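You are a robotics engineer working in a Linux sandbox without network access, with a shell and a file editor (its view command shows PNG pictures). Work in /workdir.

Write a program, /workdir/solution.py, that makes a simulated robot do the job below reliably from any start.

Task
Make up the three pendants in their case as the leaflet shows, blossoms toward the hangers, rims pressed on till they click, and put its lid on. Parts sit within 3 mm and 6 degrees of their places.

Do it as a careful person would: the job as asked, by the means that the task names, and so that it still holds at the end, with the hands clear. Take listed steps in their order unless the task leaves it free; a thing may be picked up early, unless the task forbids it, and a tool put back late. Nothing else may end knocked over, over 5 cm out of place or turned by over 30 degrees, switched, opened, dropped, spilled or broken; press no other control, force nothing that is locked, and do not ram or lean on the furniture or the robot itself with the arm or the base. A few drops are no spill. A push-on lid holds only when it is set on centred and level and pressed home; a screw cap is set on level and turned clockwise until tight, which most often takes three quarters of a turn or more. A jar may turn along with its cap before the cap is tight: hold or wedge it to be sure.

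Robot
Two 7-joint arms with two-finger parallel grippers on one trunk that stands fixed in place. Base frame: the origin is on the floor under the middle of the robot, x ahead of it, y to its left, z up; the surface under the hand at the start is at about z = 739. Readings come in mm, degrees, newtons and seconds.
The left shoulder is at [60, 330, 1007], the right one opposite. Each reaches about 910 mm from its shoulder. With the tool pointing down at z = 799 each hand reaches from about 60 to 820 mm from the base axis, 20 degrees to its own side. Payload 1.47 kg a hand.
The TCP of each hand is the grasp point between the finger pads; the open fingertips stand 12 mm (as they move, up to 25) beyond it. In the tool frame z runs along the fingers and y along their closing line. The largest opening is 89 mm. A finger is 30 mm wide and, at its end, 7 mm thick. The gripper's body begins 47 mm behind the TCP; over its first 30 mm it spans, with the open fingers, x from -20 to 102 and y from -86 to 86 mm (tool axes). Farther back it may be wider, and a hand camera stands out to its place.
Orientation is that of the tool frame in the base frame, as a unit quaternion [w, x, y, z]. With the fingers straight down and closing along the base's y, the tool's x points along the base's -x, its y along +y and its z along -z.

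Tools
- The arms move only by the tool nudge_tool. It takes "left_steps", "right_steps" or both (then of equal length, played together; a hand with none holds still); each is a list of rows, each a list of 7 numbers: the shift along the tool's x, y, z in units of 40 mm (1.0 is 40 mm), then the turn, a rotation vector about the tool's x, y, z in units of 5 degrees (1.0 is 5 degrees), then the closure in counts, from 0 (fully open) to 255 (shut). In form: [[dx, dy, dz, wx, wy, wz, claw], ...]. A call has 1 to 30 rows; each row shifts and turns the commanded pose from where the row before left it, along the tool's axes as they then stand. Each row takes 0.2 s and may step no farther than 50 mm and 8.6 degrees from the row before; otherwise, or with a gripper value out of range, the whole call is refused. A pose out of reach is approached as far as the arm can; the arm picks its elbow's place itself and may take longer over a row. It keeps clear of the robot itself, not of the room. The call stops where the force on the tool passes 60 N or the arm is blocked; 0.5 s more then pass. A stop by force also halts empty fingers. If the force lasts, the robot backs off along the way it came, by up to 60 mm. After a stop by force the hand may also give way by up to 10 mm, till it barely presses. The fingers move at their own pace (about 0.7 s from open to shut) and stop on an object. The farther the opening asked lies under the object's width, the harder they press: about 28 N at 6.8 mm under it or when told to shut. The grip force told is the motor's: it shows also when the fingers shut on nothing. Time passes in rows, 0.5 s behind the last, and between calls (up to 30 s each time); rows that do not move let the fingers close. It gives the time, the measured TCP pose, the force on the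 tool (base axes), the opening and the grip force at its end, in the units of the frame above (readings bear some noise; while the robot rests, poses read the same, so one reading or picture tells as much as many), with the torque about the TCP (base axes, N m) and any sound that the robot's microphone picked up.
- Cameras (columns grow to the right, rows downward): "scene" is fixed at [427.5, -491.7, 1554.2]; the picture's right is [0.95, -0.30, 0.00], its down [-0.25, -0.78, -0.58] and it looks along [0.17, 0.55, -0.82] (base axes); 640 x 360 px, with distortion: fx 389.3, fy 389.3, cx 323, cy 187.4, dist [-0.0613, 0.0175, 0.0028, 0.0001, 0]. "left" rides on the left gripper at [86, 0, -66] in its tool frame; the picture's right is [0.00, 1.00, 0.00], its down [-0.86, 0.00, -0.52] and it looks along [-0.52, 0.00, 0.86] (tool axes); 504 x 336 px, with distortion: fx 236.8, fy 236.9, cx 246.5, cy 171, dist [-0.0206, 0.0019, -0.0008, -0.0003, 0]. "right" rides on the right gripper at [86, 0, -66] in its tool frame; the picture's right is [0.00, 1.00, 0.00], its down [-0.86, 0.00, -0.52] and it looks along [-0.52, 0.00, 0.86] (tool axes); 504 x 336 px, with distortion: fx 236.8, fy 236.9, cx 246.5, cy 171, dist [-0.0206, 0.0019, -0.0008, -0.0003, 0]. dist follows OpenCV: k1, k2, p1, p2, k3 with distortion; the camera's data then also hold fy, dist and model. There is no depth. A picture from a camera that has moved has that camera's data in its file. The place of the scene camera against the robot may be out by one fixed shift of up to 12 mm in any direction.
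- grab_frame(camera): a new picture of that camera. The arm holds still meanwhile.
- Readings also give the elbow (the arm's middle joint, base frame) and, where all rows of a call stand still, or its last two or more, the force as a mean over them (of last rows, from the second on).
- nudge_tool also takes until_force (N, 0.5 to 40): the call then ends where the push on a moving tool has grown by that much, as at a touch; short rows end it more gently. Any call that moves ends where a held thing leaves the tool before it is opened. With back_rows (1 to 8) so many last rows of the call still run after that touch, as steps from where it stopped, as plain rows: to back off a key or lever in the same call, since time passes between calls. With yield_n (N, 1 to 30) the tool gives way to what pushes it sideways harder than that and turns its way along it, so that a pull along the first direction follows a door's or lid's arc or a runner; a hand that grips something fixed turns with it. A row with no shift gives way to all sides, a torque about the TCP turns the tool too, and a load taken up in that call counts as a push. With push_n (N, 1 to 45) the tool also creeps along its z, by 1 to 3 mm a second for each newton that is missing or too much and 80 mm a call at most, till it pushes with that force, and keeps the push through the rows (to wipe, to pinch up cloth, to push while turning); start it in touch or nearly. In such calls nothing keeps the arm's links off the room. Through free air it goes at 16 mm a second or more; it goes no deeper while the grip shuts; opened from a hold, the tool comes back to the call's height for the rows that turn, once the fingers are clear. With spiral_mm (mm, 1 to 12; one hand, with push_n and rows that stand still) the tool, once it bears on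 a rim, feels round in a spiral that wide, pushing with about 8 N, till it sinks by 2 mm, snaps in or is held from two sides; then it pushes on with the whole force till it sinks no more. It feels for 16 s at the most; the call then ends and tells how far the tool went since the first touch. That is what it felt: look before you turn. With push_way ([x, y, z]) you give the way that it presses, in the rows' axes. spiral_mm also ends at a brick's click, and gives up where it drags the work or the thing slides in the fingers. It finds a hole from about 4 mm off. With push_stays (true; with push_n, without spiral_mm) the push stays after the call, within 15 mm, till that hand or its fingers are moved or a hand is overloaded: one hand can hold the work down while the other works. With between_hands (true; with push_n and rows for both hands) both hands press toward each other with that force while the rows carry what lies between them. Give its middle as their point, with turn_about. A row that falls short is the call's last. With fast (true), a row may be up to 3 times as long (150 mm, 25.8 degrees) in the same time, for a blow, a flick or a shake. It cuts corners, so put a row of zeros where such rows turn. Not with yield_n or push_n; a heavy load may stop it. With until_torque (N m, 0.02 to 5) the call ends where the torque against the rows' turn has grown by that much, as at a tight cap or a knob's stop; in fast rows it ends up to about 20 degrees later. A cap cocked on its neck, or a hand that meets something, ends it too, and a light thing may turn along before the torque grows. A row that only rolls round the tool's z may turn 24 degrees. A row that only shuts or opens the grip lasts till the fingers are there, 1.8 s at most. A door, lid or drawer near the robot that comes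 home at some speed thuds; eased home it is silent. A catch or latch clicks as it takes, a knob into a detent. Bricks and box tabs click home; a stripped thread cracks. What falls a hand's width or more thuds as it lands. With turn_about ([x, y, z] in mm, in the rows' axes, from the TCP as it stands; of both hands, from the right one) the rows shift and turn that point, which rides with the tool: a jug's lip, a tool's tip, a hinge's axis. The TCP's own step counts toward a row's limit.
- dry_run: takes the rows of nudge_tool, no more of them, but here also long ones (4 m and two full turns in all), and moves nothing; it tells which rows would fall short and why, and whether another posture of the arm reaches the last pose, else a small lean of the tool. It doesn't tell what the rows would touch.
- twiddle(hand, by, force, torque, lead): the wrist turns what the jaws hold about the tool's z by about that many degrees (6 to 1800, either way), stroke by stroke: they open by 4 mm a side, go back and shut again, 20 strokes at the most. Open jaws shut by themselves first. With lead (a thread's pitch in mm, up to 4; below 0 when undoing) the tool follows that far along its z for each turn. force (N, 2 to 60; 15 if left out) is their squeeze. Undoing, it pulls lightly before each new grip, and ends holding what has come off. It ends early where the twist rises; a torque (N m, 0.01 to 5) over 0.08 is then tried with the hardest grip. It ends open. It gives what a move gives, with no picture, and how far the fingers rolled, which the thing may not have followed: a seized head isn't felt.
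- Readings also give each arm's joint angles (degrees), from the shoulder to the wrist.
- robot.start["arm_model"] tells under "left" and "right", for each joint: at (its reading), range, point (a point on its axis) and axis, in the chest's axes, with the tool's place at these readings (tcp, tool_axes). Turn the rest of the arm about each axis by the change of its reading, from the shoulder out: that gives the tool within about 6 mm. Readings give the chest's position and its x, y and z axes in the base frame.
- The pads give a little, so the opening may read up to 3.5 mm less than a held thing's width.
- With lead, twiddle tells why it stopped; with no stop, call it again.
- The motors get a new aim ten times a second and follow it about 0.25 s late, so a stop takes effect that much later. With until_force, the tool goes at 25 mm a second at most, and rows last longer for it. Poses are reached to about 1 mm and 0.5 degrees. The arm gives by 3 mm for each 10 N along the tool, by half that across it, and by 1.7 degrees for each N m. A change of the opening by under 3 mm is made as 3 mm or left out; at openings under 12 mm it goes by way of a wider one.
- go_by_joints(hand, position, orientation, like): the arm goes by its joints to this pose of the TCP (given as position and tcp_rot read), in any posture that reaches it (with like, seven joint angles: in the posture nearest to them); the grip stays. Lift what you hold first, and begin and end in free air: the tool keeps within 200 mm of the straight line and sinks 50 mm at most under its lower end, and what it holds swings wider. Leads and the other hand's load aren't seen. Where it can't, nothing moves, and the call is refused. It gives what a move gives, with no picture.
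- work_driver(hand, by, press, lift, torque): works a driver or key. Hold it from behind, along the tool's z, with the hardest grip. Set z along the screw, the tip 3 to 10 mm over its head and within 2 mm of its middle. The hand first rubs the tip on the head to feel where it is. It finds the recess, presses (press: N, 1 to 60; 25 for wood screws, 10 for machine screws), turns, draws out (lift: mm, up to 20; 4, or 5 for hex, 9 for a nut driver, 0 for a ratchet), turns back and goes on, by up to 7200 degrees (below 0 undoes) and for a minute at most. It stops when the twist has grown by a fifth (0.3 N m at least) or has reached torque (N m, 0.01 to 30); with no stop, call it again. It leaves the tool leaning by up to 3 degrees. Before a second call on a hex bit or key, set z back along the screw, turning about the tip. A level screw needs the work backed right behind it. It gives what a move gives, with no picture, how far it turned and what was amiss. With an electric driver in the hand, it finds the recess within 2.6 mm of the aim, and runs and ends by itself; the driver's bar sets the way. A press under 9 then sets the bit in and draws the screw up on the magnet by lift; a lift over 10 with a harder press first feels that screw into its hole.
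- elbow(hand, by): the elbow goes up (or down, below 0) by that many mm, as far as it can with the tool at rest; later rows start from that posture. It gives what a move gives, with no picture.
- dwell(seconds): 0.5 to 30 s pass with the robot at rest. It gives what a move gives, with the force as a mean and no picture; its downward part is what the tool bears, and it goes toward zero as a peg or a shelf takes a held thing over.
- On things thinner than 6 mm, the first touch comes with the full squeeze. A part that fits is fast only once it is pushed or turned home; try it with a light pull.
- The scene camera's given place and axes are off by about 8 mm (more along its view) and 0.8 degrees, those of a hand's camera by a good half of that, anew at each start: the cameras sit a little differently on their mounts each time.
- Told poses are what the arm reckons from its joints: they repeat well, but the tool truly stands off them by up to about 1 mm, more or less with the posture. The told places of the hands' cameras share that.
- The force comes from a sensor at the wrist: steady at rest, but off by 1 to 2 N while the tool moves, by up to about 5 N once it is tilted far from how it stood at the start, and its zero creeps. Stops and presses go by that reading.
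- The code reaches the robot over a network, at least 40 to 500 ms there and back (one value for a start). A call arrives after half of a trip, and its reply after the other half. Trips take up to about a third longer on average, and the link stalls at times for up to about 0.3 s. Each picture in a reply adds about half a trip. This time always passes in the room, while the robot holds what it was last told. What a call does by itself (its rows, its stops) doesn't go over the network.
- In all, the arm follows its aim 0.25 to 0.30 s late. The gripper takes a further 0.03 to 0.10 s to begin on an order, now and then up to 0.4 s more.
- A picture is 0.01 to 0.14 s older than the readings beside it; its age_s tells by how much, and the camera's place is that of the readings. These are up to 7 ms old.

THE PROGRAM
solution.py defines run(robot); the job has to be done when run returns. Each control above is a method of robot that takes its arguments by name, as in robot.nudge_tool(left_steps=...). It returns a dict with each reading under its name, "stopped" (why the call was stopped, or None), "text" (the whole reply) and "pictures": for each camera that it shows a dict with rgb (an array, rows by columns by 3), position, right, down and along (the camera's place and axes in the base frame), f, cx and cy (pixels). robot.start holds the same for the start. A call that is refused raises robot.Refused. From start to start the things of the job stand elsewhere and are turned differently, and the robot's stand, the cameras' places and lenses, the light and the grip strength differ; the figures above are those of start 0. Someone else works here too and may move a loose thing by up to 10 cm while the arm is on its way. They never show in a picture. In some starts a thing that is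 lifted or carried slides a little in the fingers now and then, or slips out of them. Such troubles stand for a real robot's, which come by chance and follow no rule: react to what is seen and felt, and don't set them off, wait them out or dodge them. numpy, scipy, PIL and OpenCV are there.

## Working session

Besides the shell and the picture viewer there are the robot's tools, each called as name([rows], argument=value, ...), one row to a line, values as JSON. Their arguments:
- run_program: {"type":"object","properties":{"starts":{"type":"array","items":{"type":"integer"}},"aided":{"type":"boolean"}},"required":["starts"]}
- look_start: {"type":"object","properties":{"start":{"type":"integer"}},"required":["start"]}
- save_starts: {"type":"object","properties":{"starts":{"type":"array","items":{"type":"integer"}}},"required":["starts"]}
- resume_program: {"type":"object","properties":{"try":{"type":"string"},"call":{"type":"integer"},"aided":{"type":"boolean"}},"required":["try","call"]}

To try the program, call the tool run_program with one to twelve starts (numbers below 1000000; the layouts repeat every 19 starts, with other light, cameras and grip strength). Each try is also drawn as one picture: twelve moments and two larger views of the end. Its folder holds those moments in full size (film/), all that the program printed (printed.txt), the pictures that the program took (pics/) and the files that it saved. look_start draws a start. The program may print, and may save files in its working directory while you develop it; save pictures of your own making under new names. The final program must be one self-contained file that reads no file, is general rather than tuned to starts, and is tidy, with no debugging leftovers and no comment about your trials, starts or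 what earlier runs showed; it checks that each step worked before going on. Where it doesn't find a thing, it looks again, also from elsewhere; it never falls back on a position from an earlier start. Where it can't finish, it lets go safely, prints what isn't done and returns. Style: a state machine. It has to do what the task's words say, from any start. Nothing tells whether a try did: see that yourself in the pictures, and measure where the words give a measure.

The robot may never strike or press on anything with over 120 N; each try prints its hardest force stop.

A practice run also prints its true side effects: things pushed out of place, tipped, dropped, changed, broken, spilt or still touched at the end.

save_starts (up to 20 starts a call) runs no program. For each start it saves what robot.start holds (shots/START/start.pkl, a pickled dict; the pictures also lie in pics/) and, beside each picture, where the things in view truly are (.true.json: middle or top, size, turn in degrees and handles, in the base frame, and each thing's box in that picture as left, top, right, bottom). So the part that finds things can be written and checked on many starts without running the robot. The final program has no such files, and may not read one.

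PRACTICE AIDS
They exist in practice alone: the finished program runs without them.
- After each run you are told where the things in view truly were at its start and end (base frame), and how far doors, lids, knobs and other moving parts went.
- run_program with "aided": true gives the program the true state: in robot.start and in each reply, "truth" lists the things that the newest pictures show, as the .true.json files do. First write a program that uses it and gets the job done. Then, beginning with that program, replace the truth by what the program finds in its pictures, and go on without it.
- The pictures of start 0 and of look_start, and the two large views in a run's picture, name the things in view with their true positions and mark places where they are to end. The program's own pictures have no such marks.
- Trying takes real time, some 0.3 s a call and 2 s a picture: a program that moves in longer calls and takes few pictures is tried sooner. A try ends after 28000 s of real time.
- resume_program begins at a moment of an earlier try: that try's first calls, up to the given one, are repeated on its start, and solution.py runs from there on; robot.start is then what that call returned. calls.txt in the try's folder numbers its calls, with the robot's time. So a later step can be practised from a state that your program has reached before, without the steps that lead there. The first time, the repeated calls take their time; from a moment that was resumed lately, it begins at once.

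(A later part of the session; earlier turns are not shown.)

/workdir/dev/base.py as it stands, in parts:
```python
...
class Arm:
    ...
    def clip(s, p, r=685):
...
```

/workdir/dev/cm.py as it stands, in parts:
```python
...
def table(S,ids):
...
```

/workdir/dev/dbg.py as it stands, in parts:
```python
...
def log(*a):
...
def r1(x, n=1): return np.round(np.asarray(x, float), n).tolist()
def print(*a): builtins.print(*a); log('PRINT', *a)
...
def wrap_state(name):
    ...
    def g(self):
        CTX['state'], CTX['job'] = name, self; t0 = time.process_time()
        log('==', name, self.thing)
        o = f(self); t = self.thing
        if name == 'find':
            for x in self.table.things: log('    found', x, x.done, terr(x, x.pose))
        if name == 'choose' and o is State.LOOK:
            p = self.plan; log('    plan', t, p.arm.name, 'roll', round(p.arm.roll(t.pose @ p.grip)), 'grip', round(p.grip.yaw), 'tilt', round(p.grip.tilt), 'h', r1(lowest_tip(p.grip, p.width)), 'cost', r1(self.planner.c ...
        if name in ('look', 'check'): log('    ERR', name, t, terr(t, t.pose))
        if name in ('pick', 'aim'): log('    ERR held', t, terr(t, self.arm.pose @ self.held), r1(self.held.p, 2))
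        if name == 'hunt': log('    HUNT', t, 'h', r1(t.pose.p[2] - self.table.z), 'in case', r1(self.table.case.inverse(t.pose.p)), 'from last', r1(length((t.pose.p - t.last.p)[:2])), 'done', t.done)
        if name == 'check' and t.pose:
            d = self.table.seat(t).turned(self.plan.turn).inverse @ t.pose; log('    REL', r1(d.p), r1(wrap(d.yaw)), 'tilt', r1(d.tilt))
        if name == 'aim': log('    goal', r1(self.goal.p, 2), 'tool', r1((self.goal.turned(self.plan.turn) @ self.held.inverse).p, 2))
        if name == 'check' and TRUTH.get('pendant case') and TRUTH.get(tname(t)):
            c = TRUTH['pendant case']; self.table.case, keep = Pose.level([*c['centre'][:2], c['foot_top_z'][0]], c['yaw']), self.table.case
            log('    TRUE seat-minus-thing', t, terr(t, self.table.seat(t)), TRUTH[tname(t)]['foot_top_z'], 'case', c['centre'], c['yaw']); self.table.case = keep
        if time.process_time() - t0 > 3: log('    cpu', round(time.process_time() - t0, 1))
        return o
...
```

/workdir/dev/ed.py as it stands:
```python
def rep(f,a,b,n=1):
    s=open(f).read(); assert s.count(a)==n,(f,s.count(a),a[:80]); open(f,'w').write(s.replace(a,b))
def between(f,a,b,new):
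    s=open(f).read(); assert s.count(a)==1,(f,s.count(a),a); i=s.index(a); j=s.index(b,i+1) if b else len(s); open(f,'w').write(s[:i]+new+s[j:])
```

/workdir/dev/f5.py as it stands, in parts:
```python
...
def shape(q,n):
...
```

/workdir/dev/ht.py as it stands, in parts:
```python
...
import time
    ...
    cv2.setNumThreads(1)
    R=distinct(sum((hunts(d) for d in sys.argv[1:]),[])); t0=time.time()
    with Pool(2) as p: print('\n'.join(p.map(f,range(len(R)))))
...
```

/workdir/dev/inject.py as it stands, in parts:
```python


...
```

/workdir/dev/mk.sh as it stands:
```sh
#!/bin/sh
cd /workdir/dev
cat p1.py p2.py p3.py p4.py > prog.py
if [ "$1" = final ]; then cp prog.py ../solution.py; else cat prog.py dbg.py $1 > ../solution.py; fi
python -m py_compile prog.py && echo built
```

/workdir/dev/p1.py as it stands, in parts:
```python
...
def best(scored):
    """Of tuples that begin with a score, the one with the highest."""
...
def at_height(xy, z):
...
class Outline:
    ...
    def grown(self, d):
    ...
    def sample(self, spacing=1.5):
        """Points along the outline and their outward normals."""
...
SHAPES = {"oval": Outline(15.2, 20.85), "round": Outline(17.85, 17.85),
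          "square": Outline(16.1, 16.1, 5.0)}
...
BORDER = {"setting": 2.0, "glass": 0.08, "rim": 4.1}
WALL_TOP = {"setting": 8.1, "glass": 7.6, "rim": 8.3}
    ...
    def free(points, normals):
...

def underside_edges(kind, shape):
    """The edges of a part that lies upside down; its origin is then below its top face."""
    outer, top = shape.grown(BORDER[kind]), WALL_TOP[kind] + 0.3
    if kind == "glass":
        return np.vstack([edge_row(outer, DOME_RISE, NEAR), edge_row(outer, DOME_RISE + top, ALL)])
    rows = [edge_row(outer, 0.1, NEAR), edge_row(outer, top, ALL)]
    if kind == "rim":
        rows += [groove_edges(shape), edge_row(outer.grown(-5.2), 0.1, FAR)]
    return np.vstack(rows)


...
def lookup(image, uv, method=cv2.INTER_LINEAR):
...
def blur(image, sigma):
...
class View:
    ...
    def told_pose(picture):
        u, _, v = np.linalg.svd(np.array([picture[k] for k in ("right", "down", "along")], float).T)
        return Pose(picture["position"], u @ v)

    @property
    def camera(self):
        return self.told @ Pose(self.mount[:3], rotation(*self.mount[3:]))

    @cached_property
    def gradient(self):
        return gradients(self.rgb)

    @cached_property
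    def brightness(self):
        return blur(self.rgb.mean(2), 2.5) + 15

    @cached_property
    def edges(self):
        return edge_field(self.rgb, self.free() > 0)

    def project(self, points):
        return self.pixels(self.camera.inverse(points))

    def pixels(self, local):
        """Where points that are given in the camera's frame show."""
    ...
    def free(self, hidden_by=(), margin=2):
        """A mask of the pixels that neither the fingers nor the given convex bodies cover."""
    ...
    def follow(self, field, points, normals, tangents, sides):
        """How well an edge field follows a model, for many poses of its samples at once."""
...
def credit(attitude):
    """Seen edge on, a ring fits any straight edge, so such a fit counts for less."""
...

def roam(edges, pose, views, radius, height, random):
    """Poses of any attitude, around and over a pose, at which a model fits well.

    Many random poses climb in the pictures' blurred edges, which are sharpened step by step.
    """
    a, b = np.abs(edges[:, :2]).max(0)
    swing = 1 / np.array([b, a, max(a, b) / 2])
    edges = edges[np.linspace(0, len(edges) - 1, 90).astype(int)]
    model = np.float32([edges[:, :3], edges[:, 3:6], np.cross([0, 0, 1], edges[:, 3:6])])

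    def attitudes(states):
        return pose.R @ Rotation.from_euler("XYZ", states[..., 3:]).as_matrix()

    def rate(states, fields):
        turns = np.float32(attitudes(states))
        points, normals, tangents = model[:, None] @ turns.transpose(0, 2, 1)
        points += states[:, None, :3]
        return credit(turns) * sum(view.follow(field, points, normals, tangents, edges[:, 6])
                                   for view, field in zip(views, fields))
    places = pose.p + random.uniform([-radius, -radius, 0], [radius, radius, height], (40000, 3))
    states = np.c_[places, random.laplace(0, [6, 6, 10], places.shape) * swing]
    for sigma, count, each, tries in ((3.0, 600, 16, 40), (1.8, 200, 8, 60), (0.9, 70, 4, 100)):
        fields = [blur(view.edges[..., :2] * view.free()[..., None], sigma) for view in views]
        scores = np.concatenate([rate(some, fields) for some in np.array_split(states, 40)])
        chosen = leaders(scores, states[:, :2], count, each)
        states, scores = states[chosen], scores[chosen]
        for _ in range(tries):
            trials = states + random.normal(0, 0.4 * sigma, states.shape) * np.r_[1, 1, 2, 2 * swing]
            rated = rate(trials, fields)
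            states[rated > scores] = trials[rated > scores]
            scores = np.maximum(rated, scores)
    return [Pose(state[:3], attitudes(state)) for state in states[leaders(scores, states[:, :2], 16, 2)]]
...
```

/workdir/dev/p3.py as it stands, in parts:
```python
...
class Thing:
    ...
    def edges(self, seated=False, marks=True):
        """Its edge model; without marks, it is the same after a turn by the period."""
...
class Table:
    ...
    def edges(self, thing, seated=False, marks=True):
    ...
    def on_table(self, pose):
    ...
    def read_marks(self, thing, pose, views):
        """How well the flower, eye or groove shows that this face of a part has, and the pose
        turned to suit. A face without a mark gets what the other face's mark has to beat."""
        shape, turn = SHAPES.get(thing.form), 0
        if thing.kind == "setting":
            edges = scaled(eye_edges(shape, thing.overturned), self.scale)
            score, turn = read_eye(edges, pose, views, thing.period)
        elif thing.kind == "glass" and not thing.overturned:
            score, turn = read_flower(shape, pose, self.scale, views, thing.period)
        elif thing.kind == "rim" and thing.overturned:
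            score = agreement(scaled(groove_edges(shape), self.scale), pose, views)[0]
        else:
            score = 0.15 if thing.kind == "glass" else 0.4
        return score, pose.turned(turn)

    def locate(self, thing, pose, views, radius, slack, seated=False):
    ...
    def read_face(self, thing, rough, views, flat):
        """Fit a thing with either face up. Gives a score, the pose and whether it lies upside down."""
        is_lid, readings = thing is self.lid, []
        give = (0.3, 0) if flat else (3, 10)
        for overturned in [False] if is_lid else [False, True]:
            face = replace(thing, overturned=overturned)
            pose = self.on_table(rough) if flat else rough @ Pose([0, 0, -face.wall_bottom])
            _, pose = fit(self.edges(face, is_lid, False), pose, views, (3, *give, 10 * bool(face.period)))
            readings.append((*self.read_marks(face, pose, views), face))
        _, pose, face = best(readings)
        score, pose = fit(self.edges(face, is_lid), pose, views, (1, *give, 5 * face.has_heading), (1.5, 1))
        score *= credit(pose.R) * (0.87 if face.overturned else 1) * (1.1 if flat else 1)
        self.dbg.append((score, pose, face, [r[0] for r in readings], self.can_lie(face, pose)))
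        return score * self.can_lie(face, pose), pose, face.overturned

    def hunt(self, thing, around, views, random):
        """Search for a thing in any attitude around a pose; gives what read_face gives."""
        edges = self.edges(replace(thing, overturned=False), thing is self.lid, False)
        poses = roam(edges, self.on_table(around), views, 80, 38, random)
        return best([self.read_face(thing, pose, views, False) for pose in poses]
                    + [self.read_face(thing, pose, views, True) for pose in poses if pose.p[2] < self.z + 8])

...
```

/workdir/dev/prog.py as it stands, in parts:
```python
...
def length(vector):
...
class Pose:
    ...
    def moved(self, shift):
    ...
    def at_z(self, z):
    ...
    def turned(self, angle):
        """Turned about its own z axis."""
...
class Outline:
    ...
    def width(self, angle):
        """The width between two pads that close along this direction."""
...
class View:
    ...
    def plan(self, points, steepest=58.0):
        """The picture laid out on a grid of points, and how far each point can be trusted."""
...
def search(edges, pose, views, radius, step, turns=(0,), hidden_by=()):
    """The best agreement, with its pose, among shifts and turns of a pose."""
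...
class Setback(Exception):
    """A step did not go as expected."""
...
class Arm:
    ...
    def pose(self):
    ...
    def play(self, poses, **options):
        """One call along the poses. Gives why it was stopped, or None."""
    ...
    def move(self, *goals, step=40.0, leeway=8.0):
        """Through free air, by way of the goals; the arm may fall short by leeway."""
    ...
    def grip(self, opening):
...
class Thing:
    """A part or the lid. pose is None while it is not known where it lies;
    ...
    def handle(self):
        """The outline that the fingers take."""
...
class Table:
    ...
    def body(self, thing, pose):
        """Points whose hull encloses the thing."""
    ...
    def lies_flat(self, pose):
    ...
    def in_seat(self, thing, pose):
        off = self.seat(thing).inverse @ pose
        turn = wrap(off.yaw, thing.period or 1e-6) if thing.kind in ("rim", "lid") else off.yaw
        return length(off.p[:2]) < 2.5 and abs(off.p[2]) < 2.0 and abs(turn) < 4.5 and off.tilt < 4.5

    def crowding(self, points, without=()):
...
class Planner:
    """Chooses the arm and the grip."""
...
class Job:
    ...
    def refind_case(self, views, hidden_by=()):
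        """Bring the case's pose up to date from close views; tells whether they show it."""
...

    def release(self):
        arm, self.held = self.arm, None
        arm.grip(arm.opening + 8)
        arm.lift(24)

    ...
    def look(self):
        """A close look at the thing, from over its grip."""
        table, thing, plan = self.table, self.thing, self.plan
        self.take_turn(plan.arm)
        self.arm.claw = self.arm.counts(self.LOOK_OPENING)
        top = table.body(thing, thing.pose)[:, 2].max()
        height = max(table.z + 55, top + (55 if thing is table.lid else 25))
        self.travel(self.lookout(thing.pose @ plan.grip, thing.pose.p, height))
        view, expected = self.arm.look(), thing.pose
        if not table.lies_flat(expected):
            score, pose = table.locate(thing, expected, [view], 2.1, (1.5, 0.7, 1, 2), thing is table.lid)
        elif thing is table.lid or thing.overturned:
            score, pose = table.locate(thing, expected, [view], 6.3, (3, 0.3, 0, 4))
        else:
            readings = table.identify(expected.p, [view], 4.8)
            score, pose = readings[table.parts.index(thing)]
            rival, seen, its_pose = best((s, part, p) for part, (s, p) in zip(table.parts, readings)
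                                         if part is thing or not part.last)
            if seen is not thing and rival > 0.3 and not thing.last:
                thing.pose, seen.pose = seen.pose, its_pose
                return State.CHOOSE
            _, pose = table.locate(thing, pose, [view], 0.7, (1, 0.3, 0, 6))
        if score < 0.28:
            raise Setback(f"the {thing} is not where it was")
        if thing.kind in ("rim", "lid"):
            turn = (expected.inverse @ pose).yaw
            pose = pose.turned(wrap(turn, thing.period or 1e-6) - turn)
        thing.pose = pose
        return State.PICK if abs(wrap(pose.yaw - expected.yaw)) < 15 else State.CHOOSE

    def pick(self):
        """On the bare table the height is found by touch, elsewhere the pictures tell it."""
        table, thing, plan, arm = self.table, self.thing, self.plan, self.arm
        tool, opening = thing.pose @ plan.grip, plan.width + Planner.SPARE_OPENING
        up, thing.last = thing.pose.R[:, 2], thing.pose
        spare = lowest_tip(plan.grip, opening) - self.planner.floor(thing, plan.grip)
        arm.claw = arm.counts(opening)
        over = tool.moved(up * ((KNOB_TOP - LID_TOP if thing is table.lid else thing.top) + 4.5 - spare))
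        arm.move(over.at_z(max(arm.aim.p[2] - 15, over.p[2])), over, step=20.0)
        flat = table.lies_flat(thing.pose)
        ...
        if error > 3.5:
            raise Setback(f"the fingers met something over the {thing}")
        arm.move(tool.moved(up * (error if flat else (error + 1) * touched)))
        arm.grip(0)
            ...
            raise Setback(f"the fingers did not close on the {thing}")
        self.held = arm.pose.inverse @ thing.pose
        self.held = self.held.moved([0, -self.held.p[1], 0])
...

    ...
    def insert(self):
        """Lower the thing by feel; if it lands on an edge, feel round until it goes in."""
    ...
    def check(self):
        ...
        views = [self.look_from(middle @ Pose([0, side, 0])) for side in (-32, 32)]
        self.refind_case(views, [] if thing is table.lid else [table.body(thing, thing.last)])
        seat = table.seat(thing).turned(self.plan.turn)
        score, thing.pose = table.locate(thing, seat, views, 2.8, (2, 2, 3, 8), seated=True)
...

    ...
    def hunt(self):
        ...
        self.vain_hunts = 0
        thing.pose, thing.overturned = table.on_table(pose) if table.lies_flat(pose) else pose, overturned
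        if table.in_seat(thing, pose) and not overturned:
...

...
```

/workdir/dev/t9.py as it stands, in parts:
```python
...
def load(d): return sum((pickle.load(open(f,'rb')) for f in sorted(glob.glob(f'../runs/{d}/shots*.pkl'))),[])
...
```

View /workdir/view/a.png

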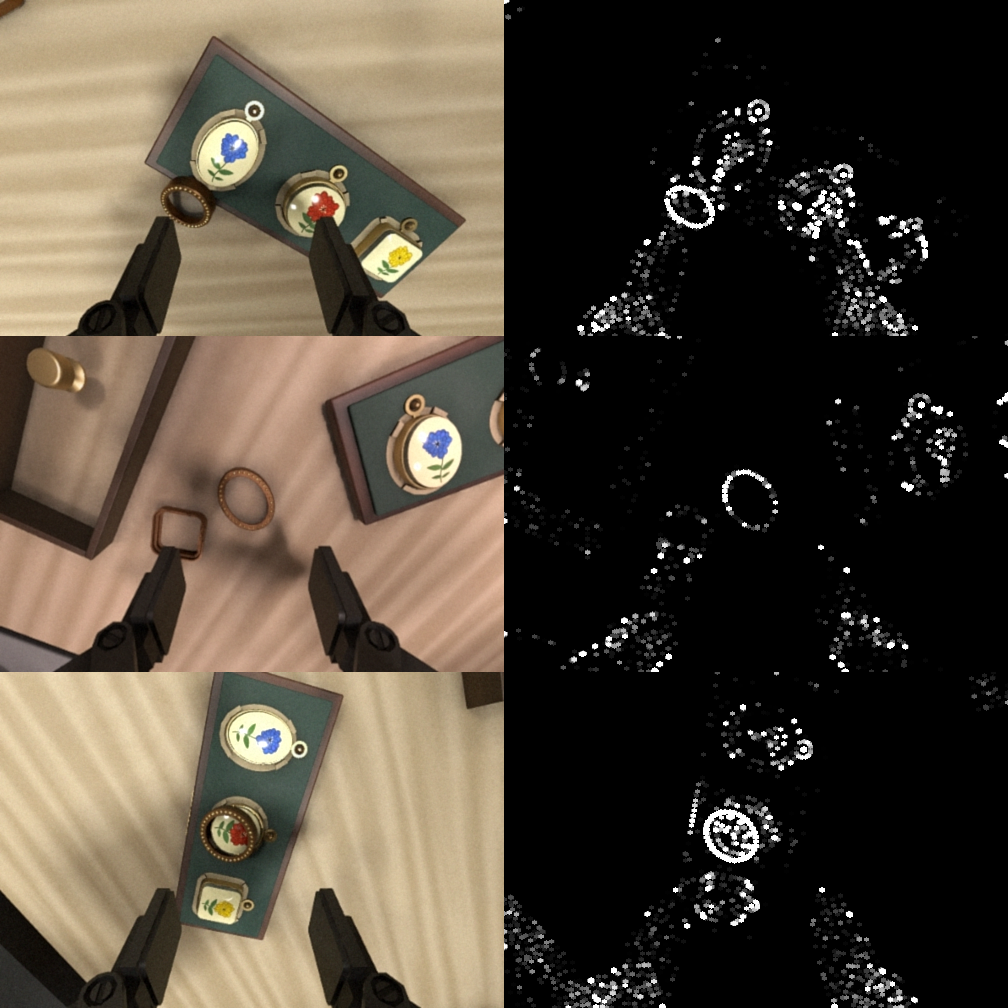

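```bash
cd /workdir/dev && cat > e1.py <<'E'
from ed import *
rep('p1.py','''    def project(self, points):''','''    @cached_property
    def specks(self):
        """Where small bright spots show, such as the beads on a rim (0 to 1)."""
        light = blur(np.log(self.rgb.mean(2) + 20), 0.8)
        xx, yy, xy = (cv2.Sobel(light, -1, *order) / 4 for order in ((2, 0), (0, 2), (1, 1)))
        peaks = np.clip((-(xx + yy) / 2 - np.hypot((xx - yy) / 2, xy)) / 0.04 - 0.4, 0, 1)
        return cv2.dilate(peaks, cv2.getStructuringElement(cv2.MORPH_ELLIPSE, (5, 5))) * self.free()

    def project(self, points):''')
rep('p1.py','''def underside_edges(''','''def bead_points(shape):
    return at_height(shape.grown(BORDER["rim"] - 2.2).sample(5.0)[0], WALL_TOP["rim"] + 0.2)


def underside_edges(''')
rep('p1.py','def roam(edges, pose, views,','def roam(edges, beads, pose, views,')
rep('p1.py','''which are sharpened step by step.
''','''which are sharpened step by step.
    beads are the points, if any, at which the thing shows bright specks.
''')
rep('p1.py','''        return credit(turns) * sum(view.follow(field, points, normals, tangents, edges[:, 6])
                                   for view, field in zip(views, fields))
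''','''        spots, total = beads @ turns.transpose(0, 2, 1) + states[:, None, :3], 0.0
        for view, (field, specks) in zip(views, fields):
            total += view.follow(field, points, normals, tangents, edges[:, 6])
            total += lookup(specks, view.project(spots)).sum(1) / (3 * len(beads) + 1)
        return credit(turns) * total
''')
rep('p1.py','''        fields = [blur(view.edges[..., :2] * view.free()[..., None], sigma) for view in views]
''','''        fields = [(blur(view.edges[..., :2] * view.free()[..., None], sigma), blur(view.specks, sigma))
                  for view in views]
''')
rep('p3.py','''        """How well the flower, eye or groove shows that this face of a part has, and the pose
        turned to suit. A face without a mark gets what the other face's mark has to beat."""''','''        """How well the flower, eye, beads or groove show that this face of a part has, and the pose
        turned to suit. A face without a mark gets what the other face's mark has to beat."""''')
rep('p3.py','''        else:
            score = 0.15 if thing.kind == "glass" else 0.4
''','''        elif thing.kind == "rim":
            beads = pose(bead_points(shape) * self.scale)[None]
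            score = np.mean([lookup(view.specks, view.project(beads)) for view in views])
        else:
            score = 0.15
''')
rep('p3.py','''        _, pose, face = best(readings)
''','''        mark, pose, face = best(readings)
''')
rep('p3.py','''        score *= credit(pose.R) * (0.87 if face.overturned else 1) * (1.1 if flat else 1)
''','''        likely = 0.87 if face.overturned else 0.5 + mark if face.kind == "rim" else 1
        score *= credit(pose.R) * likely * (1.1 if flat else 1)
''')
rep('p3.py','''        poses = roam(edges, self.on_table(around),''','''        beads = bead_points(SHAPES[thing.form]) * self.scale if thing.kind == "rim" else np.empty((0, 3))
        poses = roam(edges, beads, self.on_table(around),''')
E
python e1.py && ./mk.sh inject.py && sed -i 's/R=distinct(sum((hunts(d) for d in sys.argv\[1:\]),\[\])); t0/R=[h for h in distinct(sum((hunts(d) for d in sys.argv[2:]),[])) if sys.argv[1] in str(h["th"])]; t0/' ht.py && export OMP_NUM_THREADS=1 OPENBLAS_NUM_THREADS=1 && python ht.py rim $(ls ../runs | grep -E "^0(09|10|11|14)")
```

```text
built
12:123 oval rim       t0   *66 m64/18 h27 t3 | X32v m6/36 h19 t14 | X29v m4/51 h-0 t71 | X29v m0/48 h-2 t71
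12:132 square rim     t0   *73 m72/19 h-0 t0 | X38v m13/49 h21 t9 | X27v m1/51 h-3 t76 | X26v m0/52 h-3 t76
12:144 round rim      t0   *63 m68/17 h27 t2 | X35 m43/30 h27 t13 | X33 m39/32 h30 t11 | *X30 m43/32 h20 t31
16:128 square rim     t180 *50v m6/50 h-0 t0 | 30v m3/42 h32 t45 | X30v m2/44 h22 t45 | X28v m1/45 h22 t65
16:135 oval rim       t30  *48 m91/7 h13 t30 | 39v m14/53 h22 t9 | X36v m15/47 h20 t6 | X30v m13/38 h20 t14
16:176 oval rim       t0   *76 m68/31 h1 t0 | 31v m5/36 h-0 t0 | X30v m1/45 h4 t71 | X29v m6/40 h-5 t5
16:187 round rim      t19  *59 m99/15 h28 t20 | X38v m15/51 h24 t15 | X34v m15/40 h15 t14 | X30v m1/49 h19 t57
17:169 oval rim       t0   *71 m91/2 h28 t1 | X35v m22/43 h22 t15 | X30v m2/55 h-2 t67 | X30v m7/53 h-2 t67
17:178 square rim     t0   *74 m88/7 h27 t1 | X27v m16/36 h17 t10 | X25v m2/44 h25 t67 | X25v m0/43 h40 t58
17:187 round rim      t0   *70 m92/5 h27 t1 | X38 m55/27 h24 t13 | *X27 m47/19 h19 t27 | X24 m40/24 h24 t10
3.091632032394409
```

```bash
cd /workdir/dev && grep -n -A32 "DROP round glass" ../runs/014_start11/log.txt | cut -c1-170 | tail -8; awk '/DROP round glass/{f=1} f' ../runs/014_start11/log.txt | grep -A5 "== pick" | cut -c1-110 | head -30; awk '/DROP round glass/{f=1} f' ../runs/014_start11/log.txt | grep -E "plan|ERR look|calib" | head -6;  grep "calib " ../runs/014_start11/log.txt; echo; awk '/DROP round glass/{f=1} f' ../runs/014_start17/log.txt | grep -A5 "== pick" | cut -c1-110 | head -28; grep "calib " ../runs/014_start17/log.txt
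```

```text
587-    306 622.0 nu r 20  [499.2, 35.4, 830.6] F [-0.2, -0.3, 0.3]  w 66.1 q [15, 27, 25, 110, -7, 40, -41]  
588-    shot 96
589-    fit look 0.54 [499.77, 58.13, 773.05] yaw 23.5 tilt 1.0 moved [-0.19, 0.48, 1.04] 0.0
590-    ERR look round glass ([-0.2, 0.2], 2.0, -0.5, 'tilt', 1.0, 0)
591-== pick round glass
592-    308 623.9 nu r 5  [500.4, 60.1, 814.6] F [-0.1, -0.3, 0.5]  w 45.1 q [18, 32, 24, 106, -9, 39, -39]  
593-    309 626.5 nu r 10 {'until_force': 4.0} [500.3, 60.6, 804.2] F [-0.3, -0.1, 0.5] ('T', [0.0, -0.02, 0.0]) w 45.1 q [18, 33, 24, 106, -10, 38, -38]  
594-    310 627.8 nu r 3  [500.3, 60.5, 804.3] F [-0.3, -0.1, 0.4]  w 45.1 q [18, 32, 24, 106, -10, 38, -38]  
== pick round glass
    308 623.9 nu r 5  [500.4, 60.1, 814.6] F [-0.1, -0.3, 0.5]  w 45.1 q [18, 32, 24, 106, -9, 39, -39]  
    309 626.5 nu r 10 {'until_force': 4.0} [500.3, 60.6, 804.2] F [-0.3, -0.1, 0.5] ('T', [0.0, -0.02, 0.0]) w
    310 627.8 nu r 3  [500.3, 60.5, 804.3] F [-0.3, -0.1, 0.4]  w 45.1 q [18, 32, 24, 106, -10, 38, -38]  
    311 629.2 nu r 2  [501.3, 61.0, 808.5] F [-0.1, -0.9, 7.1]  w 0.0 q [18, 32, 24, 106, -9, 38, -38]  
PRINT pick: the fingers did not close on the round glass
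--
== pick round glass
    328 667.3 nu l 5  [501.6, 59.0, 814.3] F [-0.4, 0.4, -0.4]  w 45.1 q [10, 19, 21, 125, -5, 30, -19]  
    329 670.1 nu l 10 {'until_force': 4.0} [501.4, 58.6, 804.5] F [-0.6, 0.5, -0.2] ('T', [-0.1, -0.08, 0.0]) 
    330 671.3 nu l 3  [501.4, 58.6, 804.6] F [-0.6, 0.4, -0.1]  w 45.1 q [10, 20, 20, 125, -5, 29, -18]  
    331 673.1 nu l 2  [502.6, 57.8, 808.7] F [-0.5, 0.3, 6.6]  w 0.0 q [10, 19, 21, 125, -5, 29, -19]  
PRINT pick: the fingers did not close on the round glass
--
== pick round glass
    346 707.9 nu r 5  [500.9, 58.7, 813.9] F [0.1, 0.0, 0.5]  w 44.8 q [15, 32, 30, 107, -28, 40, 31]  
    347 710.5 nu r 10 {'until_force': 4.0} [501.1, 58.3, 804.0] F [-0.2, -0.1, 0.7] ('T', [0.04, 0.0, 0.02]) w
    348 711.8 nu r 3  [501.1, 58.3, 804.1] F [-0.1, -0.2, 0.8]  w 44.8 q [15, 33, 29, 107, -28, 38, 32]  
    349 713.6 nu r 2  [502.1, 59.1, 808.5] F [0.7, 0.2, 6.5]  w 0.0 q [15, 33, 29, 107, -28, 38, 32]  
PRINT pick: the fingers did not close on the round glass
--
== pick round glass
    366 754.3 nu r 6  [501.1, 57.2, 815.0] F [-0.1, -0.3, 0.1]  w 44.8 q [22, 44, 27, 83, -21, 69, 0]  
    367 757.1 nu r 11 {'until_force': 4.0} [501.1, 57.5, 804.6] F [-0.2, -0.3, 0.2] ('T', [0.07, -0.01, 0.02])
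    368 758.4 nu r 3  [501.1, 57.5, 804.8] F [-0.3, -0.4, 0.1]  w 44.8 q [22, 44, 27, 83, -22, 68, 1]  
    369 759.8 nu r 2  [502.1, 58.8, 808.4] F [0.6, 0.0, 6.3]  w 0.0 q [22, 44, 27, 83, -22, 68, 1]  
PRINT pick: the fingers did not close on the round glass
--
== pick round glass
    386 798.2 nu l 5  [504.2, 56.2, 814.3] F [-0.1, 0.2, -0.5]  w 44.8 q [6, 19, 25, 125, -14, 28, 6]  
    plan round glass right roll 45 grip -120 tilt 10 h 5.2 cost 11.8 turn 0.0 spot [505.0, -50.0, 747.0] 
    ERR look round glass ([-0.2, 0.2], 2.0, -0.5, 'tilt', 1.0, 0)
    plan round glass left roll -23 grip 105 tilt 10 h 5.2 cost 9.4 turn 0.0 spot [505.0, -50.0, 747.0] 
    ERR look round glass ([-0.2, -0.1], 1.7, 0.2, 'tilt', 1.5, 0)
    plan round glass right roll -13 grip 180 tilt 10 h 5.2 cost 9.7 turn 0.0 spot [505.0, -50.0, 747.0] 
    ERR look round glass ([0.2, 0.2], 2.0, 0.0, 'tilt', 1.6, 0)
    calib [746.596, 1.014, 0.555] [[0.02, -0.76, -2.2, -0.67, 0.57, -0.04], [-4.65, 1.0, -4.98, -0.25, 0.41, -0.06]]

== pick round glass
    285 645.8 nu r 5  [563.4, -1.1, 807.7] F [-1.1, -0.2, 0.5]  w 45.1 q [12, 33, 24, 105, -20, 37, 8]  
    286 648.7 nu r 10 {'until_force': 4.0} [562.9, -2.3, 798.4] F [-0.7, 0.0, 0.4] ('T', [0.0, -0.11, 0.01]) w
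    287 650.3 nu r 3  [562.9, -2.2, 798.6] F [-0.9, -0.2, 0.3]  w 45.1 q [12, 34, 23, 105, -21, 36, 8]  
    288 652.2 nu r 2  [564.4, 0.1, 803.4] F [-1.4, -0.2, 8.3]  w 0.0 q [12, 34, 23, 105, -21, 36, 8]  
PRINT pick: the fingers did not close on the round glass
--
== pick round glass
    301 687.8 nu r 6  [561.7, -2.4, 809.0] F [-1.2, -0.5, 0.5]  w 45.6 q [18, 44, 19, 81, -10, 67, 30]  
    302 690.9 nu r 11 {'until_force': 4.0} [561.7, -2.3, 798.5] F [-1.0, -0.2, 0.2] ('T', [0.02, -0.18, 0.02])
    303 692.4 nu r 3  [561.7, -2.3, 798.7] F [-1.0, -0.2, 0.4]  w 45.6 q [18, 45, 19, 80, -10, 66, 29]  
    304 694.4 nu r 2  [563.5, -1.3, 803.2] F [-0.3, -0.3, 6.4]  w 0.0 q [18, 45, 19, 80, -10, 66, 29]  
PRINT pick: the fingers did not close on the round glass
--
== pick round glass
    317 727.6 nu r 5  [562.2, -0.9, 808.1] F [-1.0, 0.0, 0.5]  w 46.0 q [2, 38, 34, 100, -19, 44, -41]  
    318 730.6 nu r 10 {'until_force': 4.0} [562.1, -1.6, 798.2] F [-1.1, -0.4, 1.0] ('T', [0.02, -0.17, -0.01]
    319 732.1 nu r 3  [561.2, -1.0, 798.8] F [-0.5, -0.4, 0.4]  w 46.0 q [2, 39, 34, 101, -20, 42, -40]  
    320 733.8 nu r 2  [562.7, -0.7, 803.5] F [-1.4, -0.7, 8.1]  w 0.0 q [2, 38, 34, 100, -19, 43, -40]  
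PRINT pick: the fingers did not close on the round glass
--
== pick round glass
    335 773.6 nu l 5  [564.8, -1.7, 807.6] F [-0.3, 0.3, 0.1]  w 45.1 q [11, 34, 26, 103, -25, 39, 26]  
    336 776.5 nu l 10 {'until_force': 4.0} [564.4, -2.0, 797.7] F [-0.2, 0.4, 0.1] ('T', [-0.02, -0.05, 0.02])
    337 778.0 nu l 3  [564.2, -1.9, 797.7] F [-0.2, 0.1, 0.0]  w 45.1 q [12, 35, 25, 103, -26, 38, 28]  
    338 780.0 nu l 2  [564.2, -1.9, 797.5] F [-0.3, 0.2, 0.1]  w 36.0 q [12, 35, 25, 103, -26, 38, 28]  
    339 781.9 nu l 5  [564.4, -1.3, 818.4] F [-0.5, 0.0, -0.4]  w 36.0 q [11, 33, 26, 103, -24, 40, 26]  
--
    calib [740.966, 1.018, 0.402] [[5.36, -0.76, 0.75, 0.01, -0.33, 0.5], [-0.86, -1.56, -1.33, 0.02, -0.01, 0.24]]
```

```bash
cd /workdir/dev && for r in 12 17 11 16; do grep -B22 "PRINT check" ../runs/014_start$r/log.txt | grep -vE "shot|goal|ERR held" | cut -c1-150 | tail -17; echo ----; done; cat ../runs/01[0-4]*/log.txt | grep -B3 "REL" | grep -E "ERR check|REL|fit check" | paste - - - | awk '{$1="";print}' | sed -E 's/check ([0-9.]+) .*ERR check/\1/; s/\(.*\)//' | sort -k3,3 -k2,2 | awk '{printf "%s; ", $0} END{print ""}' | sed 's/REL//g;s/tilt//g;s/  */ /g' | cut -c1-5000
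```

```text
    fit refind_held 0.47 [549.41, -68.19, 799.84] yaw 96.4 tilt 0.2 moved [0.25, 0.1, -0.03] 0.2
    fit refind_case 0.6 [578.88, 3.56, 746.84] yaw 98.5 tilt 0.0 moved [-0.13, -0.41, -0.28] 0.1
    fit refind_case 0.6 [578.88, 3.56, 746.84] yaw 98.5 tilt 0.0 moved [-0.13, -0.41, -0.28] 0.1
    fit aim 0.49 [594.52, -61.98, 768.09] yaw 99.4 tilt 0.0 moved [-0.03, 0.24, 0.03] 0.9
== insert oval glass
    375 744.5 nu r 9  [595.0, -62.2, 807.3] F [0.1, -0.3, -0.8]  w 30.5 q [12, 36, 18, 95, -14, 50, 24]  
    376 747.1 nu r 12 {'until_force': 4.0} [595.2, -62.2, 801.3] F [0.5, 0.0, -0.5] ('T', [0.0, 0.06, 0.0]) w 30.5 q [12, 37, 18, 95, -14, 50, 24] sto
    377 748.7 nu r 9 {'until_force': 8} [594.9, -62.1, 801.3] F [0.3, -0.1, 0.2] ('T', [0.01, 0.06, 0.0]) w 30.5 q [12, 37, 18, 95, -14, 50, 24] stopp
    378 750.0 nu r 2  [594.9, -62.0, 801.3] F [0.4, 0.0, -0.7]  w 38.5 q [12, 37, 18, 95, -14, 50, 24]  
    379 751.5 nu r 4  [595.1, -62.0, 825.3] F [0.2, -0.4, -0.4]  w 38.5 q [12, 35, 18, 95, -13, 53, 24]  
== check oval glass
    380 753.0 nu r 4  [555.5, -37.4, 828.3] F [0.0, -0.6, -0.5]  w 66.5 q [14, 30, 19, 101, -13, 50, 28]  
    382 754.7 nu r 4  [567.3, -99.7, 828.8] F [0.5, 0.0, -0.3]  w 66.8 q [8, 27, 18, 106, -11, 48, 21]  
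    fit refind_case 0.64 [578.77, 3.61, 746.85] yaw 98.5 tilt 0.0 moved [-0.11, 0.05, -0.27] -0.0
    fit refind_case 0.64 [578.77, 3.61, 746.85] yaw 98.5 tilt 0.0 moved [-0.11, 0.05, -0.27] -0.0
    fit check 0.61 [596.06, -61.8, 773.65] yaw 102.8 tilt 7.6 moved [0.25, -1.03, 2.06] 6.3
PRINT check: the oval glass does not seem to sit in its place
----
    fit refind_held 0.52 [517.57, -70.97, 793.96] yaw 98.3 tilt 0.3 moved [-0.22, -0.01, 0.11] -0.0
    fit refind_case 0.46 [567.69, -1.8, 740.92] yaw -81.3 tilt 0.0 moved [0.08, 0.01, -0.05] 0.0
    fit refind_case 0.46 [567.69, -1.8, 740.92] yaw -81.3 tilt 0.0 moved [0.08, 0.01, -0.05] 0.0
== insert lid
    710 1687.5 nu r 11  [568.6, -2.4, 821.2] F [-0.9, 0.7, -2.4]  w 17.2 q [8, 39, 31, 92, -23, 55, -7]  
    711 1690.8 nu r 14 {'until_force': 4.0} [567.8, -2.2, 812.6] F [-0.9, 1.1, -2.2] ('T', [-0.18, -0.16, 0.04]) w 17.2 q [8, 40, 30, 92, -24, 54, -7]
    712 1692.6 nu r 9 {'until_force': 8} [567.8, -2.3, 812.6] F [-0.8, 0.6, -1.7] ('T', [-0.14, -0.12, 0.02]) w 17.2 q [8, 40, 30, 92, -24, 54, -7] st
    713 1695.2 nu r 13 {'until_force': 15} [567.4, -2.6, 810.7] F [-0.8, 1.1, -1.8] ('T', [-0.17, -0.14, 0.02]) w 17.2 q [8, 40, 30, 93, -24, 54, -7] 
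    714 1697.0 nu r 2  [567.5, -2.8, 810.7] F [-0.9, 0.5, -0.6]  w 24.4 q [8, 40, 30, 92, -23, 54, -7]  
    715 1698.6 nu r 4  [567.7, -2.6, 834.9] F [-0.9, 0.9, -0.5]  w 24.4 q [8, 38, 31, 92, -22, 57, -8]  
== check lid
    716 1700.4 nu r 4  [522.5, -10.5, 855.6] F [-0.7, 1.0, -0.3]  w 65.5 q [5, 28, 34, 103, -19, 54, -7]  
    718 1702.7 nu r 4  [573.9, -47.5, 855.3] F [-0.4, 0.7, -0.4]  w 65.5 q [3, 33, 32, 96, -20, 57, -13]  
    fit refind_case 0.29 [573.1, -0.95, 740.47] yaw -81.4 tilt 0.0 moved [0.42, -0.15, -0.5] -0.1
    fit refind_case 0.29 [573.1, -0.95, 740.47] yaw -81.4 tilt 0.0 moved [0.61, -0.75, -0.49] -0.0
    fit check 0.45 [569.69, -4.87, 752.43] yaw 98.9 tilt 1.8 moved [-0.61, -1.82, -3.4] 0.2
PRINT check: the lid does not seem to sit in its place
----
----
----
 0.6 lid [-0.6, -0.5, 1.1] 0.0 0.1; 0.62 lid [-0.9, -0.2, 1.1] -0.1 0.8; 0.64 lid [-0.1, -0.2, 0.9] -0.2 0.5; 0.58 oval glass [-0.4, -1.5, 1.4] 0.7 7.8; 0.6 oval glass [-0.2, -0.6, 1.4] -0.5 0.8; 0.63 oval glass [0.1, 0.6, 0.9] -1.2 2.6; 0.72 oval glass [0.1, 0.4, 0.9] 1.5 1.2; 0.72 oval glass [0.5, -0.4, 0.5] -1.1 1.6; 0.56 round glass [-0.2, -0.7, 0.3] -0.2 2.2; 0.57 round glass [0.4, 0.3, 0.8] 0.2 1.2; 0.58 round glass [0.4, -0.4, 0.9] -0.2 1.7; 0.6 round glass [-0.4, -0.1, 0.7] 0.1 2.0; 0.61 round glass [-0.5, -1.1, 0.1] -0.3 2.4; 0.62 square glass [0.1, 1.1, 1.4] 0.1 0.9; 0.67 square glass [0.6, 0.3, 1.0] -0.0 1.1; 0.69 square glass [0.4, -0.8, 0.7] -0.4 0.6; 0.47 oval rim [-0.6, 0.3, -0.3] 1.1 1.7; 0.5 oval rim [-0.4, 1.2, 0.1] 0.5 2.2; 0.5 oval rim [-0.4, 1.3, 0.3] 1.9 1.6; 0.54 oval rim [0.2, -1.4, 0.0] -1.7 0.9; 0.41 round rim [-0.5, -0.5, -0.1] -0.0 1.5; 0.43 round rim [-0.0, 0.6, 0.1] -0.0 1.9; 0.44 round rim [-0.8, -1.1, 0.1] 0.0 1.5; 0.46 round rim [-0.6, 0.3, -0.1] 0.0 1.9; 0.45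 square rim [0.0, 1.4, -0.0] 0.0 0.5; 0.49 square rim [-0.5, -0.2, 0.6] 0.5 0.9; 0.5 square rim [-0.7, 0.1, 0.3] 0.6 1.4; 0.54 square rim [-0.2, 1.0, 0.3] 0.0 0.7; 0.51 oval setting [0.1, -0.0, -0.5] 0.4 1.5; 0.54 oval setting [0.2, 0.1, -0.0] -0.4 1.5; 0.56 oval setting [-0.6, 0.5, -0.5] -2.3 2.6; 0.57 oval setting [-0.2, -0.1, -0.4] 1.5 1.7; 0.59 oval setting [-0.0, -0.2, -0.3] 1.3 1.6; 0.59 oval setting [0.2, 0.3, -0.7] -0.1 1.3; 0.59 oval setting [0.7, -0.1, -0.3] -0.2 1.6; 0.6 oval setting [-0.2, 0.1, -0.4] 0.4 1.0; 0.48 round setting [-0.6, 0.2, -0.1] -0.9 1.7; 0.49 round setting [-0.3, -0.3, 0.2] -0.5 0.4; 0.49 round setting [0.3, -1.0, 0.1] 0.2 1.7; 0.53 round setting [-0.2, -1.0, -0.2] -1.2 1.9; 0.53 round setting [0.4, 0.4, 0.5] 0.0 1.7; 0.54 round setting [-0.4, 0.1, 0.4] 0.5 2.1; 0.55 round setting [0.0, 0.7, 0.1] 0.3 2.1; 0.58 round setting [-0.2, 0.6, 0.5] 0.1 1.2; 0.59 round setting [0.2, 0.5, 0.5] 2.1 1.7; 0.6 round setting [-0.3, -0.4, 0.5] 0.6 2.0; 0.61 round setting [0.3, -0.5, 0.3] 0.2 1.4; 0.53 square setting [-0.7, 0.1, -0.4] 0.0 1.6; 0.53 square setting [0.2, 0.1, -0.8] 0.8 2.0; 0.55 square setting [-0.5, -0.0, -0.6] -1.0 2.1; 0.59 square setting [-0.5, -0.2, -0.4] 0.1 2.0; 0.61 square setting [-0.2, -0.2, -0.1] 0.9 1.5; 0.61 square setting [0.1, -0.4, -0.3] -0.0 1.1; 0.61 square setting [0.2, 0.4, -0.0] -0.3 1.4; 0.62 square setting [-0.5, -0.0, -0.3] 0.3 2.1; 
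```

```bash
cd /workdir/dev && for f in ../runs/*/log.txt; do awk -v f=$(basename $(dirname $f)) '/^== /{st=$2" "$3} /fit refind_case/{ if(st=="aim lid"){a=$3" "$4$5} else if((st=="check lid"||st=="hunt lid") && !(n++%2)) print f, st, a, "->", $3, $4 $5}' $f; done | tail -22
```

```text
010_start26 check lid 0.6 [579.04,12.8, -> 0.36 [579.29,12.73,
010_start28 check lid 0.6 [622.92,33.49, -> 0.32 [622.66,33.81,
014_start12 hunt lid 0.54 [578.73,2.72, -> 0.46 [578.81,2.58,
014_start12 check lid 0.46 [578.85,2.83, -> 0.34 [578.58,2.79,
014_start17 hunt lid 0.54 [567.52,-1.92, -> 0.46 [567.61,-1.8,
014_start17 check lid 0.46 [567.69,-1.8, -> 0.29 [573.1,-0.95,
014_start17 hunt lid 0.46 [567.69,-1.8, -> 0.35 [567.38,-1.57,
```

```bash
cd /workdir/dev && grep -h "TRUE seat-minus-thing lid" ../runs/*/log.txt | cut -c1-160 | tail -14; for f in ../runs/010_start2[68]/log.txt ../runs/00[5-9]*/log.txt; do grep -A5 "== insert lid" $f | grep -E "until_force" | sed -E "s/.*until_force': ([0-9.]+)\} \[[^,]*,[^,]*, ([0-9.]+)\].*/\1:\2/" | tr '\n' ' '; echo; done | grep . ; grep -h -A8 "== insert lid" ../runs/*/log.txt | grep HEARD | sort | uniq -c; python - <<'E'
import json,glob
f=glob.glob('/workdir/shots/0/pics/*scene*.true.json')[0]
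d=json.load(open(f)); 
for t in (d if isinstance(d,list) else d['things']):
    if 'case' in t['name']: print(t)
E
```

```text
    TRUE seat-minus-thing lid ([0.0, 1.0], -0.8, 0.0, 'tilt', 0.0, 0) [762.0, 808.0] case [569.0, -35.0, 759.0] -87.0
    TRUE seat-minus-thing lid ([0.0, 0.0], -0.7, -0.0, 'tilt', 0.0, 0) [754.0, 800.0] case [589.0, -40.0, 751.0] -96.0
    TRUE seat-minus-thing lid ([0.0, 1.0], -0.3, 0.0, 'tilt', 0.0, 0) [750.0, 798.0] case [616.0, 40.0, 748.0] -88.0
    TRUE seat-minus-thing lid ([0.0, 0.0], -0.2, 0.0, 'tilt', 0.0, 0) [752.0, 798.0] case [579.0, 13.0, 749.0] -90.0
    TRUE seat-minus-thing lid ([0.0, 0.0], -0.6, 0.0, 'tilt', 0.0, 0) [749.0, 797.0] case [623.0, 33.0, 746.0] 84.0
    TRUE seat-minus-thing lid ([0.0, 1.0], 0.2, 0.0, 'tilt', 0.0, 0) [762.0, 809.0] case [579.0, 3.0, 760.0] 99.0
4.0:810.3 8:810.4 15:810.4 
4.0:808.9 8:809.0 15:809.0 
4.0:819.8 8:819.8 25:817.5 
4.0:808.3 8:808.4 25:808.4 
4.0:809.6 8:809.4 25:807.7 
{'name': 'pendant case', 'centre': [591.0, 15.0, 751.0], 'size': [218.0, 92.0, 25.0], 'yaw': -89.0, 'tilt': 0, 'foot_top_z': [739.0, 764.0], 'box': [294, 163, 356, 243]}
{'name': 'glazed case lid', 'centre': [710.0, 13.0, 762.0], 'size': [216.0, 89.0, 47.0], 'yaw': -84.0, 'tilt': 0, 'foot_top_z': [739.0, 785.0], 'box': [334, 150, 404, 231]}
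```

```bash
cd /workdir/dev && cat > e2.py <<'E'
from ed import *
rep('p3.py','''        return length(off.p[:2]) < 2.5 and abs(off.p[2]) < 2.0 and abs(turn) < 4.5 and off.tilt < 4.5
''','''        high = 2.7 if thing.kind in ("glass", "lid") else 2.0
        return length(off.p[:2]) < 2.5 and -2.0 < off.p[2] < high and abs(turn) < 4.5 and off.tilt < 4.5

    def settled(self, thing, pose):
        """The pose, with height and tilt made exact if the thing lies on the table or down in its seat."""
        seat = self.seat(thing)
        if self.in_seat(thing, pose.turned(seat.yaw - pose.yaw)):
            return self.on_table(pose).at_z(seat.p[2])
        return self.on_table(pose) if self.lies_flat(pose) else pose
''')
rep('p4.py','table.on_table(pose) if table.lies_flat(pose) else pose, overturned','table.settled(thing, pose), overturned')
rep('p4.py','2.1, (1.5, 0.7, 1, 2), thing is table.lid)','2.1, (1.5, 0, 0, 2), thing is table.lid)')
rep('p4.py','''        self.refind_case(views, [] if thing is table.lid else [table.body(thing, thing.last)])
''','''        if thing is not table.lid:
            self.refind_case(views, [table.body(thing, thing.last)])
''')
between('p4.py','''        arm.move(tool.moved(up * (error if flat''','''        self.held = arm.pose.inverse @ thing.pose''','''        tool = tool.moved(up * (error if flat else (error + 1) * touched))
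        arm.move(tool)
        self.close_fingers(tool, 1 if flat else 3)
''')
rep('p4.py','''    def release(self):''','''    def close_fingers(self, tool, tries):
        """If they slide over the thing, try lower; if they catch what it lies in, higher."""
        arm, claw = self.arm, self.arm.claw
        for left in range(tries)[::-1]:
            arm.grip(0)
            excess = arm.opening - self.plan.width
            if (-6.0 if self.plan.spot else -3.5) < excess < 2.5:
                return
            if left:
                arm.claw = claw
                arm.play([arm.aim] * 2)
                tool = tool.moved(self.thing.pose.R[:, 2] * np.sign(excess))
                arm.move(tool)
        raise Setback(f"the fingers did not close on the {self.thing}")

    def release(self):''')
rep('dbg.py',"if name in ('pick', 'aim'): log('    ERR held', t,","if name in ('pick', 'aim'): log('    ERR held', t, 'excess', r1(self.arm.opening - self.plan.width),")
E
python e2.py && ./mk.sh inject.py; python - <<'E'
import re,glob,sys
sys.path.insert(0,'/workdir/dev')
from prog import *
import collections
D=collections.defaultdict(list)
for f in glob.glob('/workdir/runs/01[04]*/log.txt'):
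    L=open(f).read().split('\n'); sc=1
    for i,l in enumerate(L):
        m=re.search(r'calib \[[\d.]+, ([\d.]+)',l)
        if m: sc=float(m[1])
        m=re.search(r'plan .* grip (-?\d+)',l)
        if m: g=int(m[1])
        if l.startswith('== pick'):
            n=l.split()[2:]; t=Thing(n[-1],n[0] if len(n)>1 else '')
            ws=[re.search(r' w ([\d.]+)',x) for x in L[i+1:i+5]]
            if all(ws) and float(ws[-1][1])>5: D[str(t)].append(round(float(ws[-1][1])-t.handle.width(g+90)*sc,1))
for k,v in D.items(): print(k,len(v),min(v),np.median(v),max(v))
E
```

```text
built
oval setting 15 -0.2 0.1 0.2
round setting 19 -0.5 -0.3 0.1
square setting 18 -0.1 0.1 0.5
oval glass 12 -0.4 -0.2 0.2
round glass 12 -15.1 0.05 0.3
square glass 8 -0.3 -0.1 -0.0
oval rim 6 -0.4 -0.35 -0.2
round rim 6 0.4 0.6 1.0
square rim 6 -0.4 -0.2 0.1
lid 8 -0.2 0.0 0.2
```

```bash
cd /workdir/dev && cat > e3.py <<'E'
from ed import *
between('p4.py','''    def close_fingers(''','''    def release(self):''','''    def close_fingers(self, tool, tries):
        """At this pose. If they slide over the thing, try lower; if they catch what it lies in, higher."""
        arm, width = self.arm, self.plan.width
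        for _ in range(tries):
            arm.move(tool)
            arm.grip(0)
            excess = arm.opening - width
            if abs(excess) < 2.5:
                return
            arm.grip(width + Planner.SPARE_OPENING)
            tool = tool.moved(self.thing.pose.R[:, 2] * np.sign(excess))
        raise Setback(f"the fingers did not close on the {self.thing}")

''')
rep('p4.py','''        tool = tool.moved(up * (error if flat else (error + 1) * touched))
        arm.move(tool)
        self.close_fingers(tool, 1 if flat else 3)
''','''        self.close_fingers(tool.moved(up * (error if flat else (error + 1) * touched)), 1 if flat else 3)
''')
E
python e3.py && ./mk.sh inject.py
```

```text
built
```

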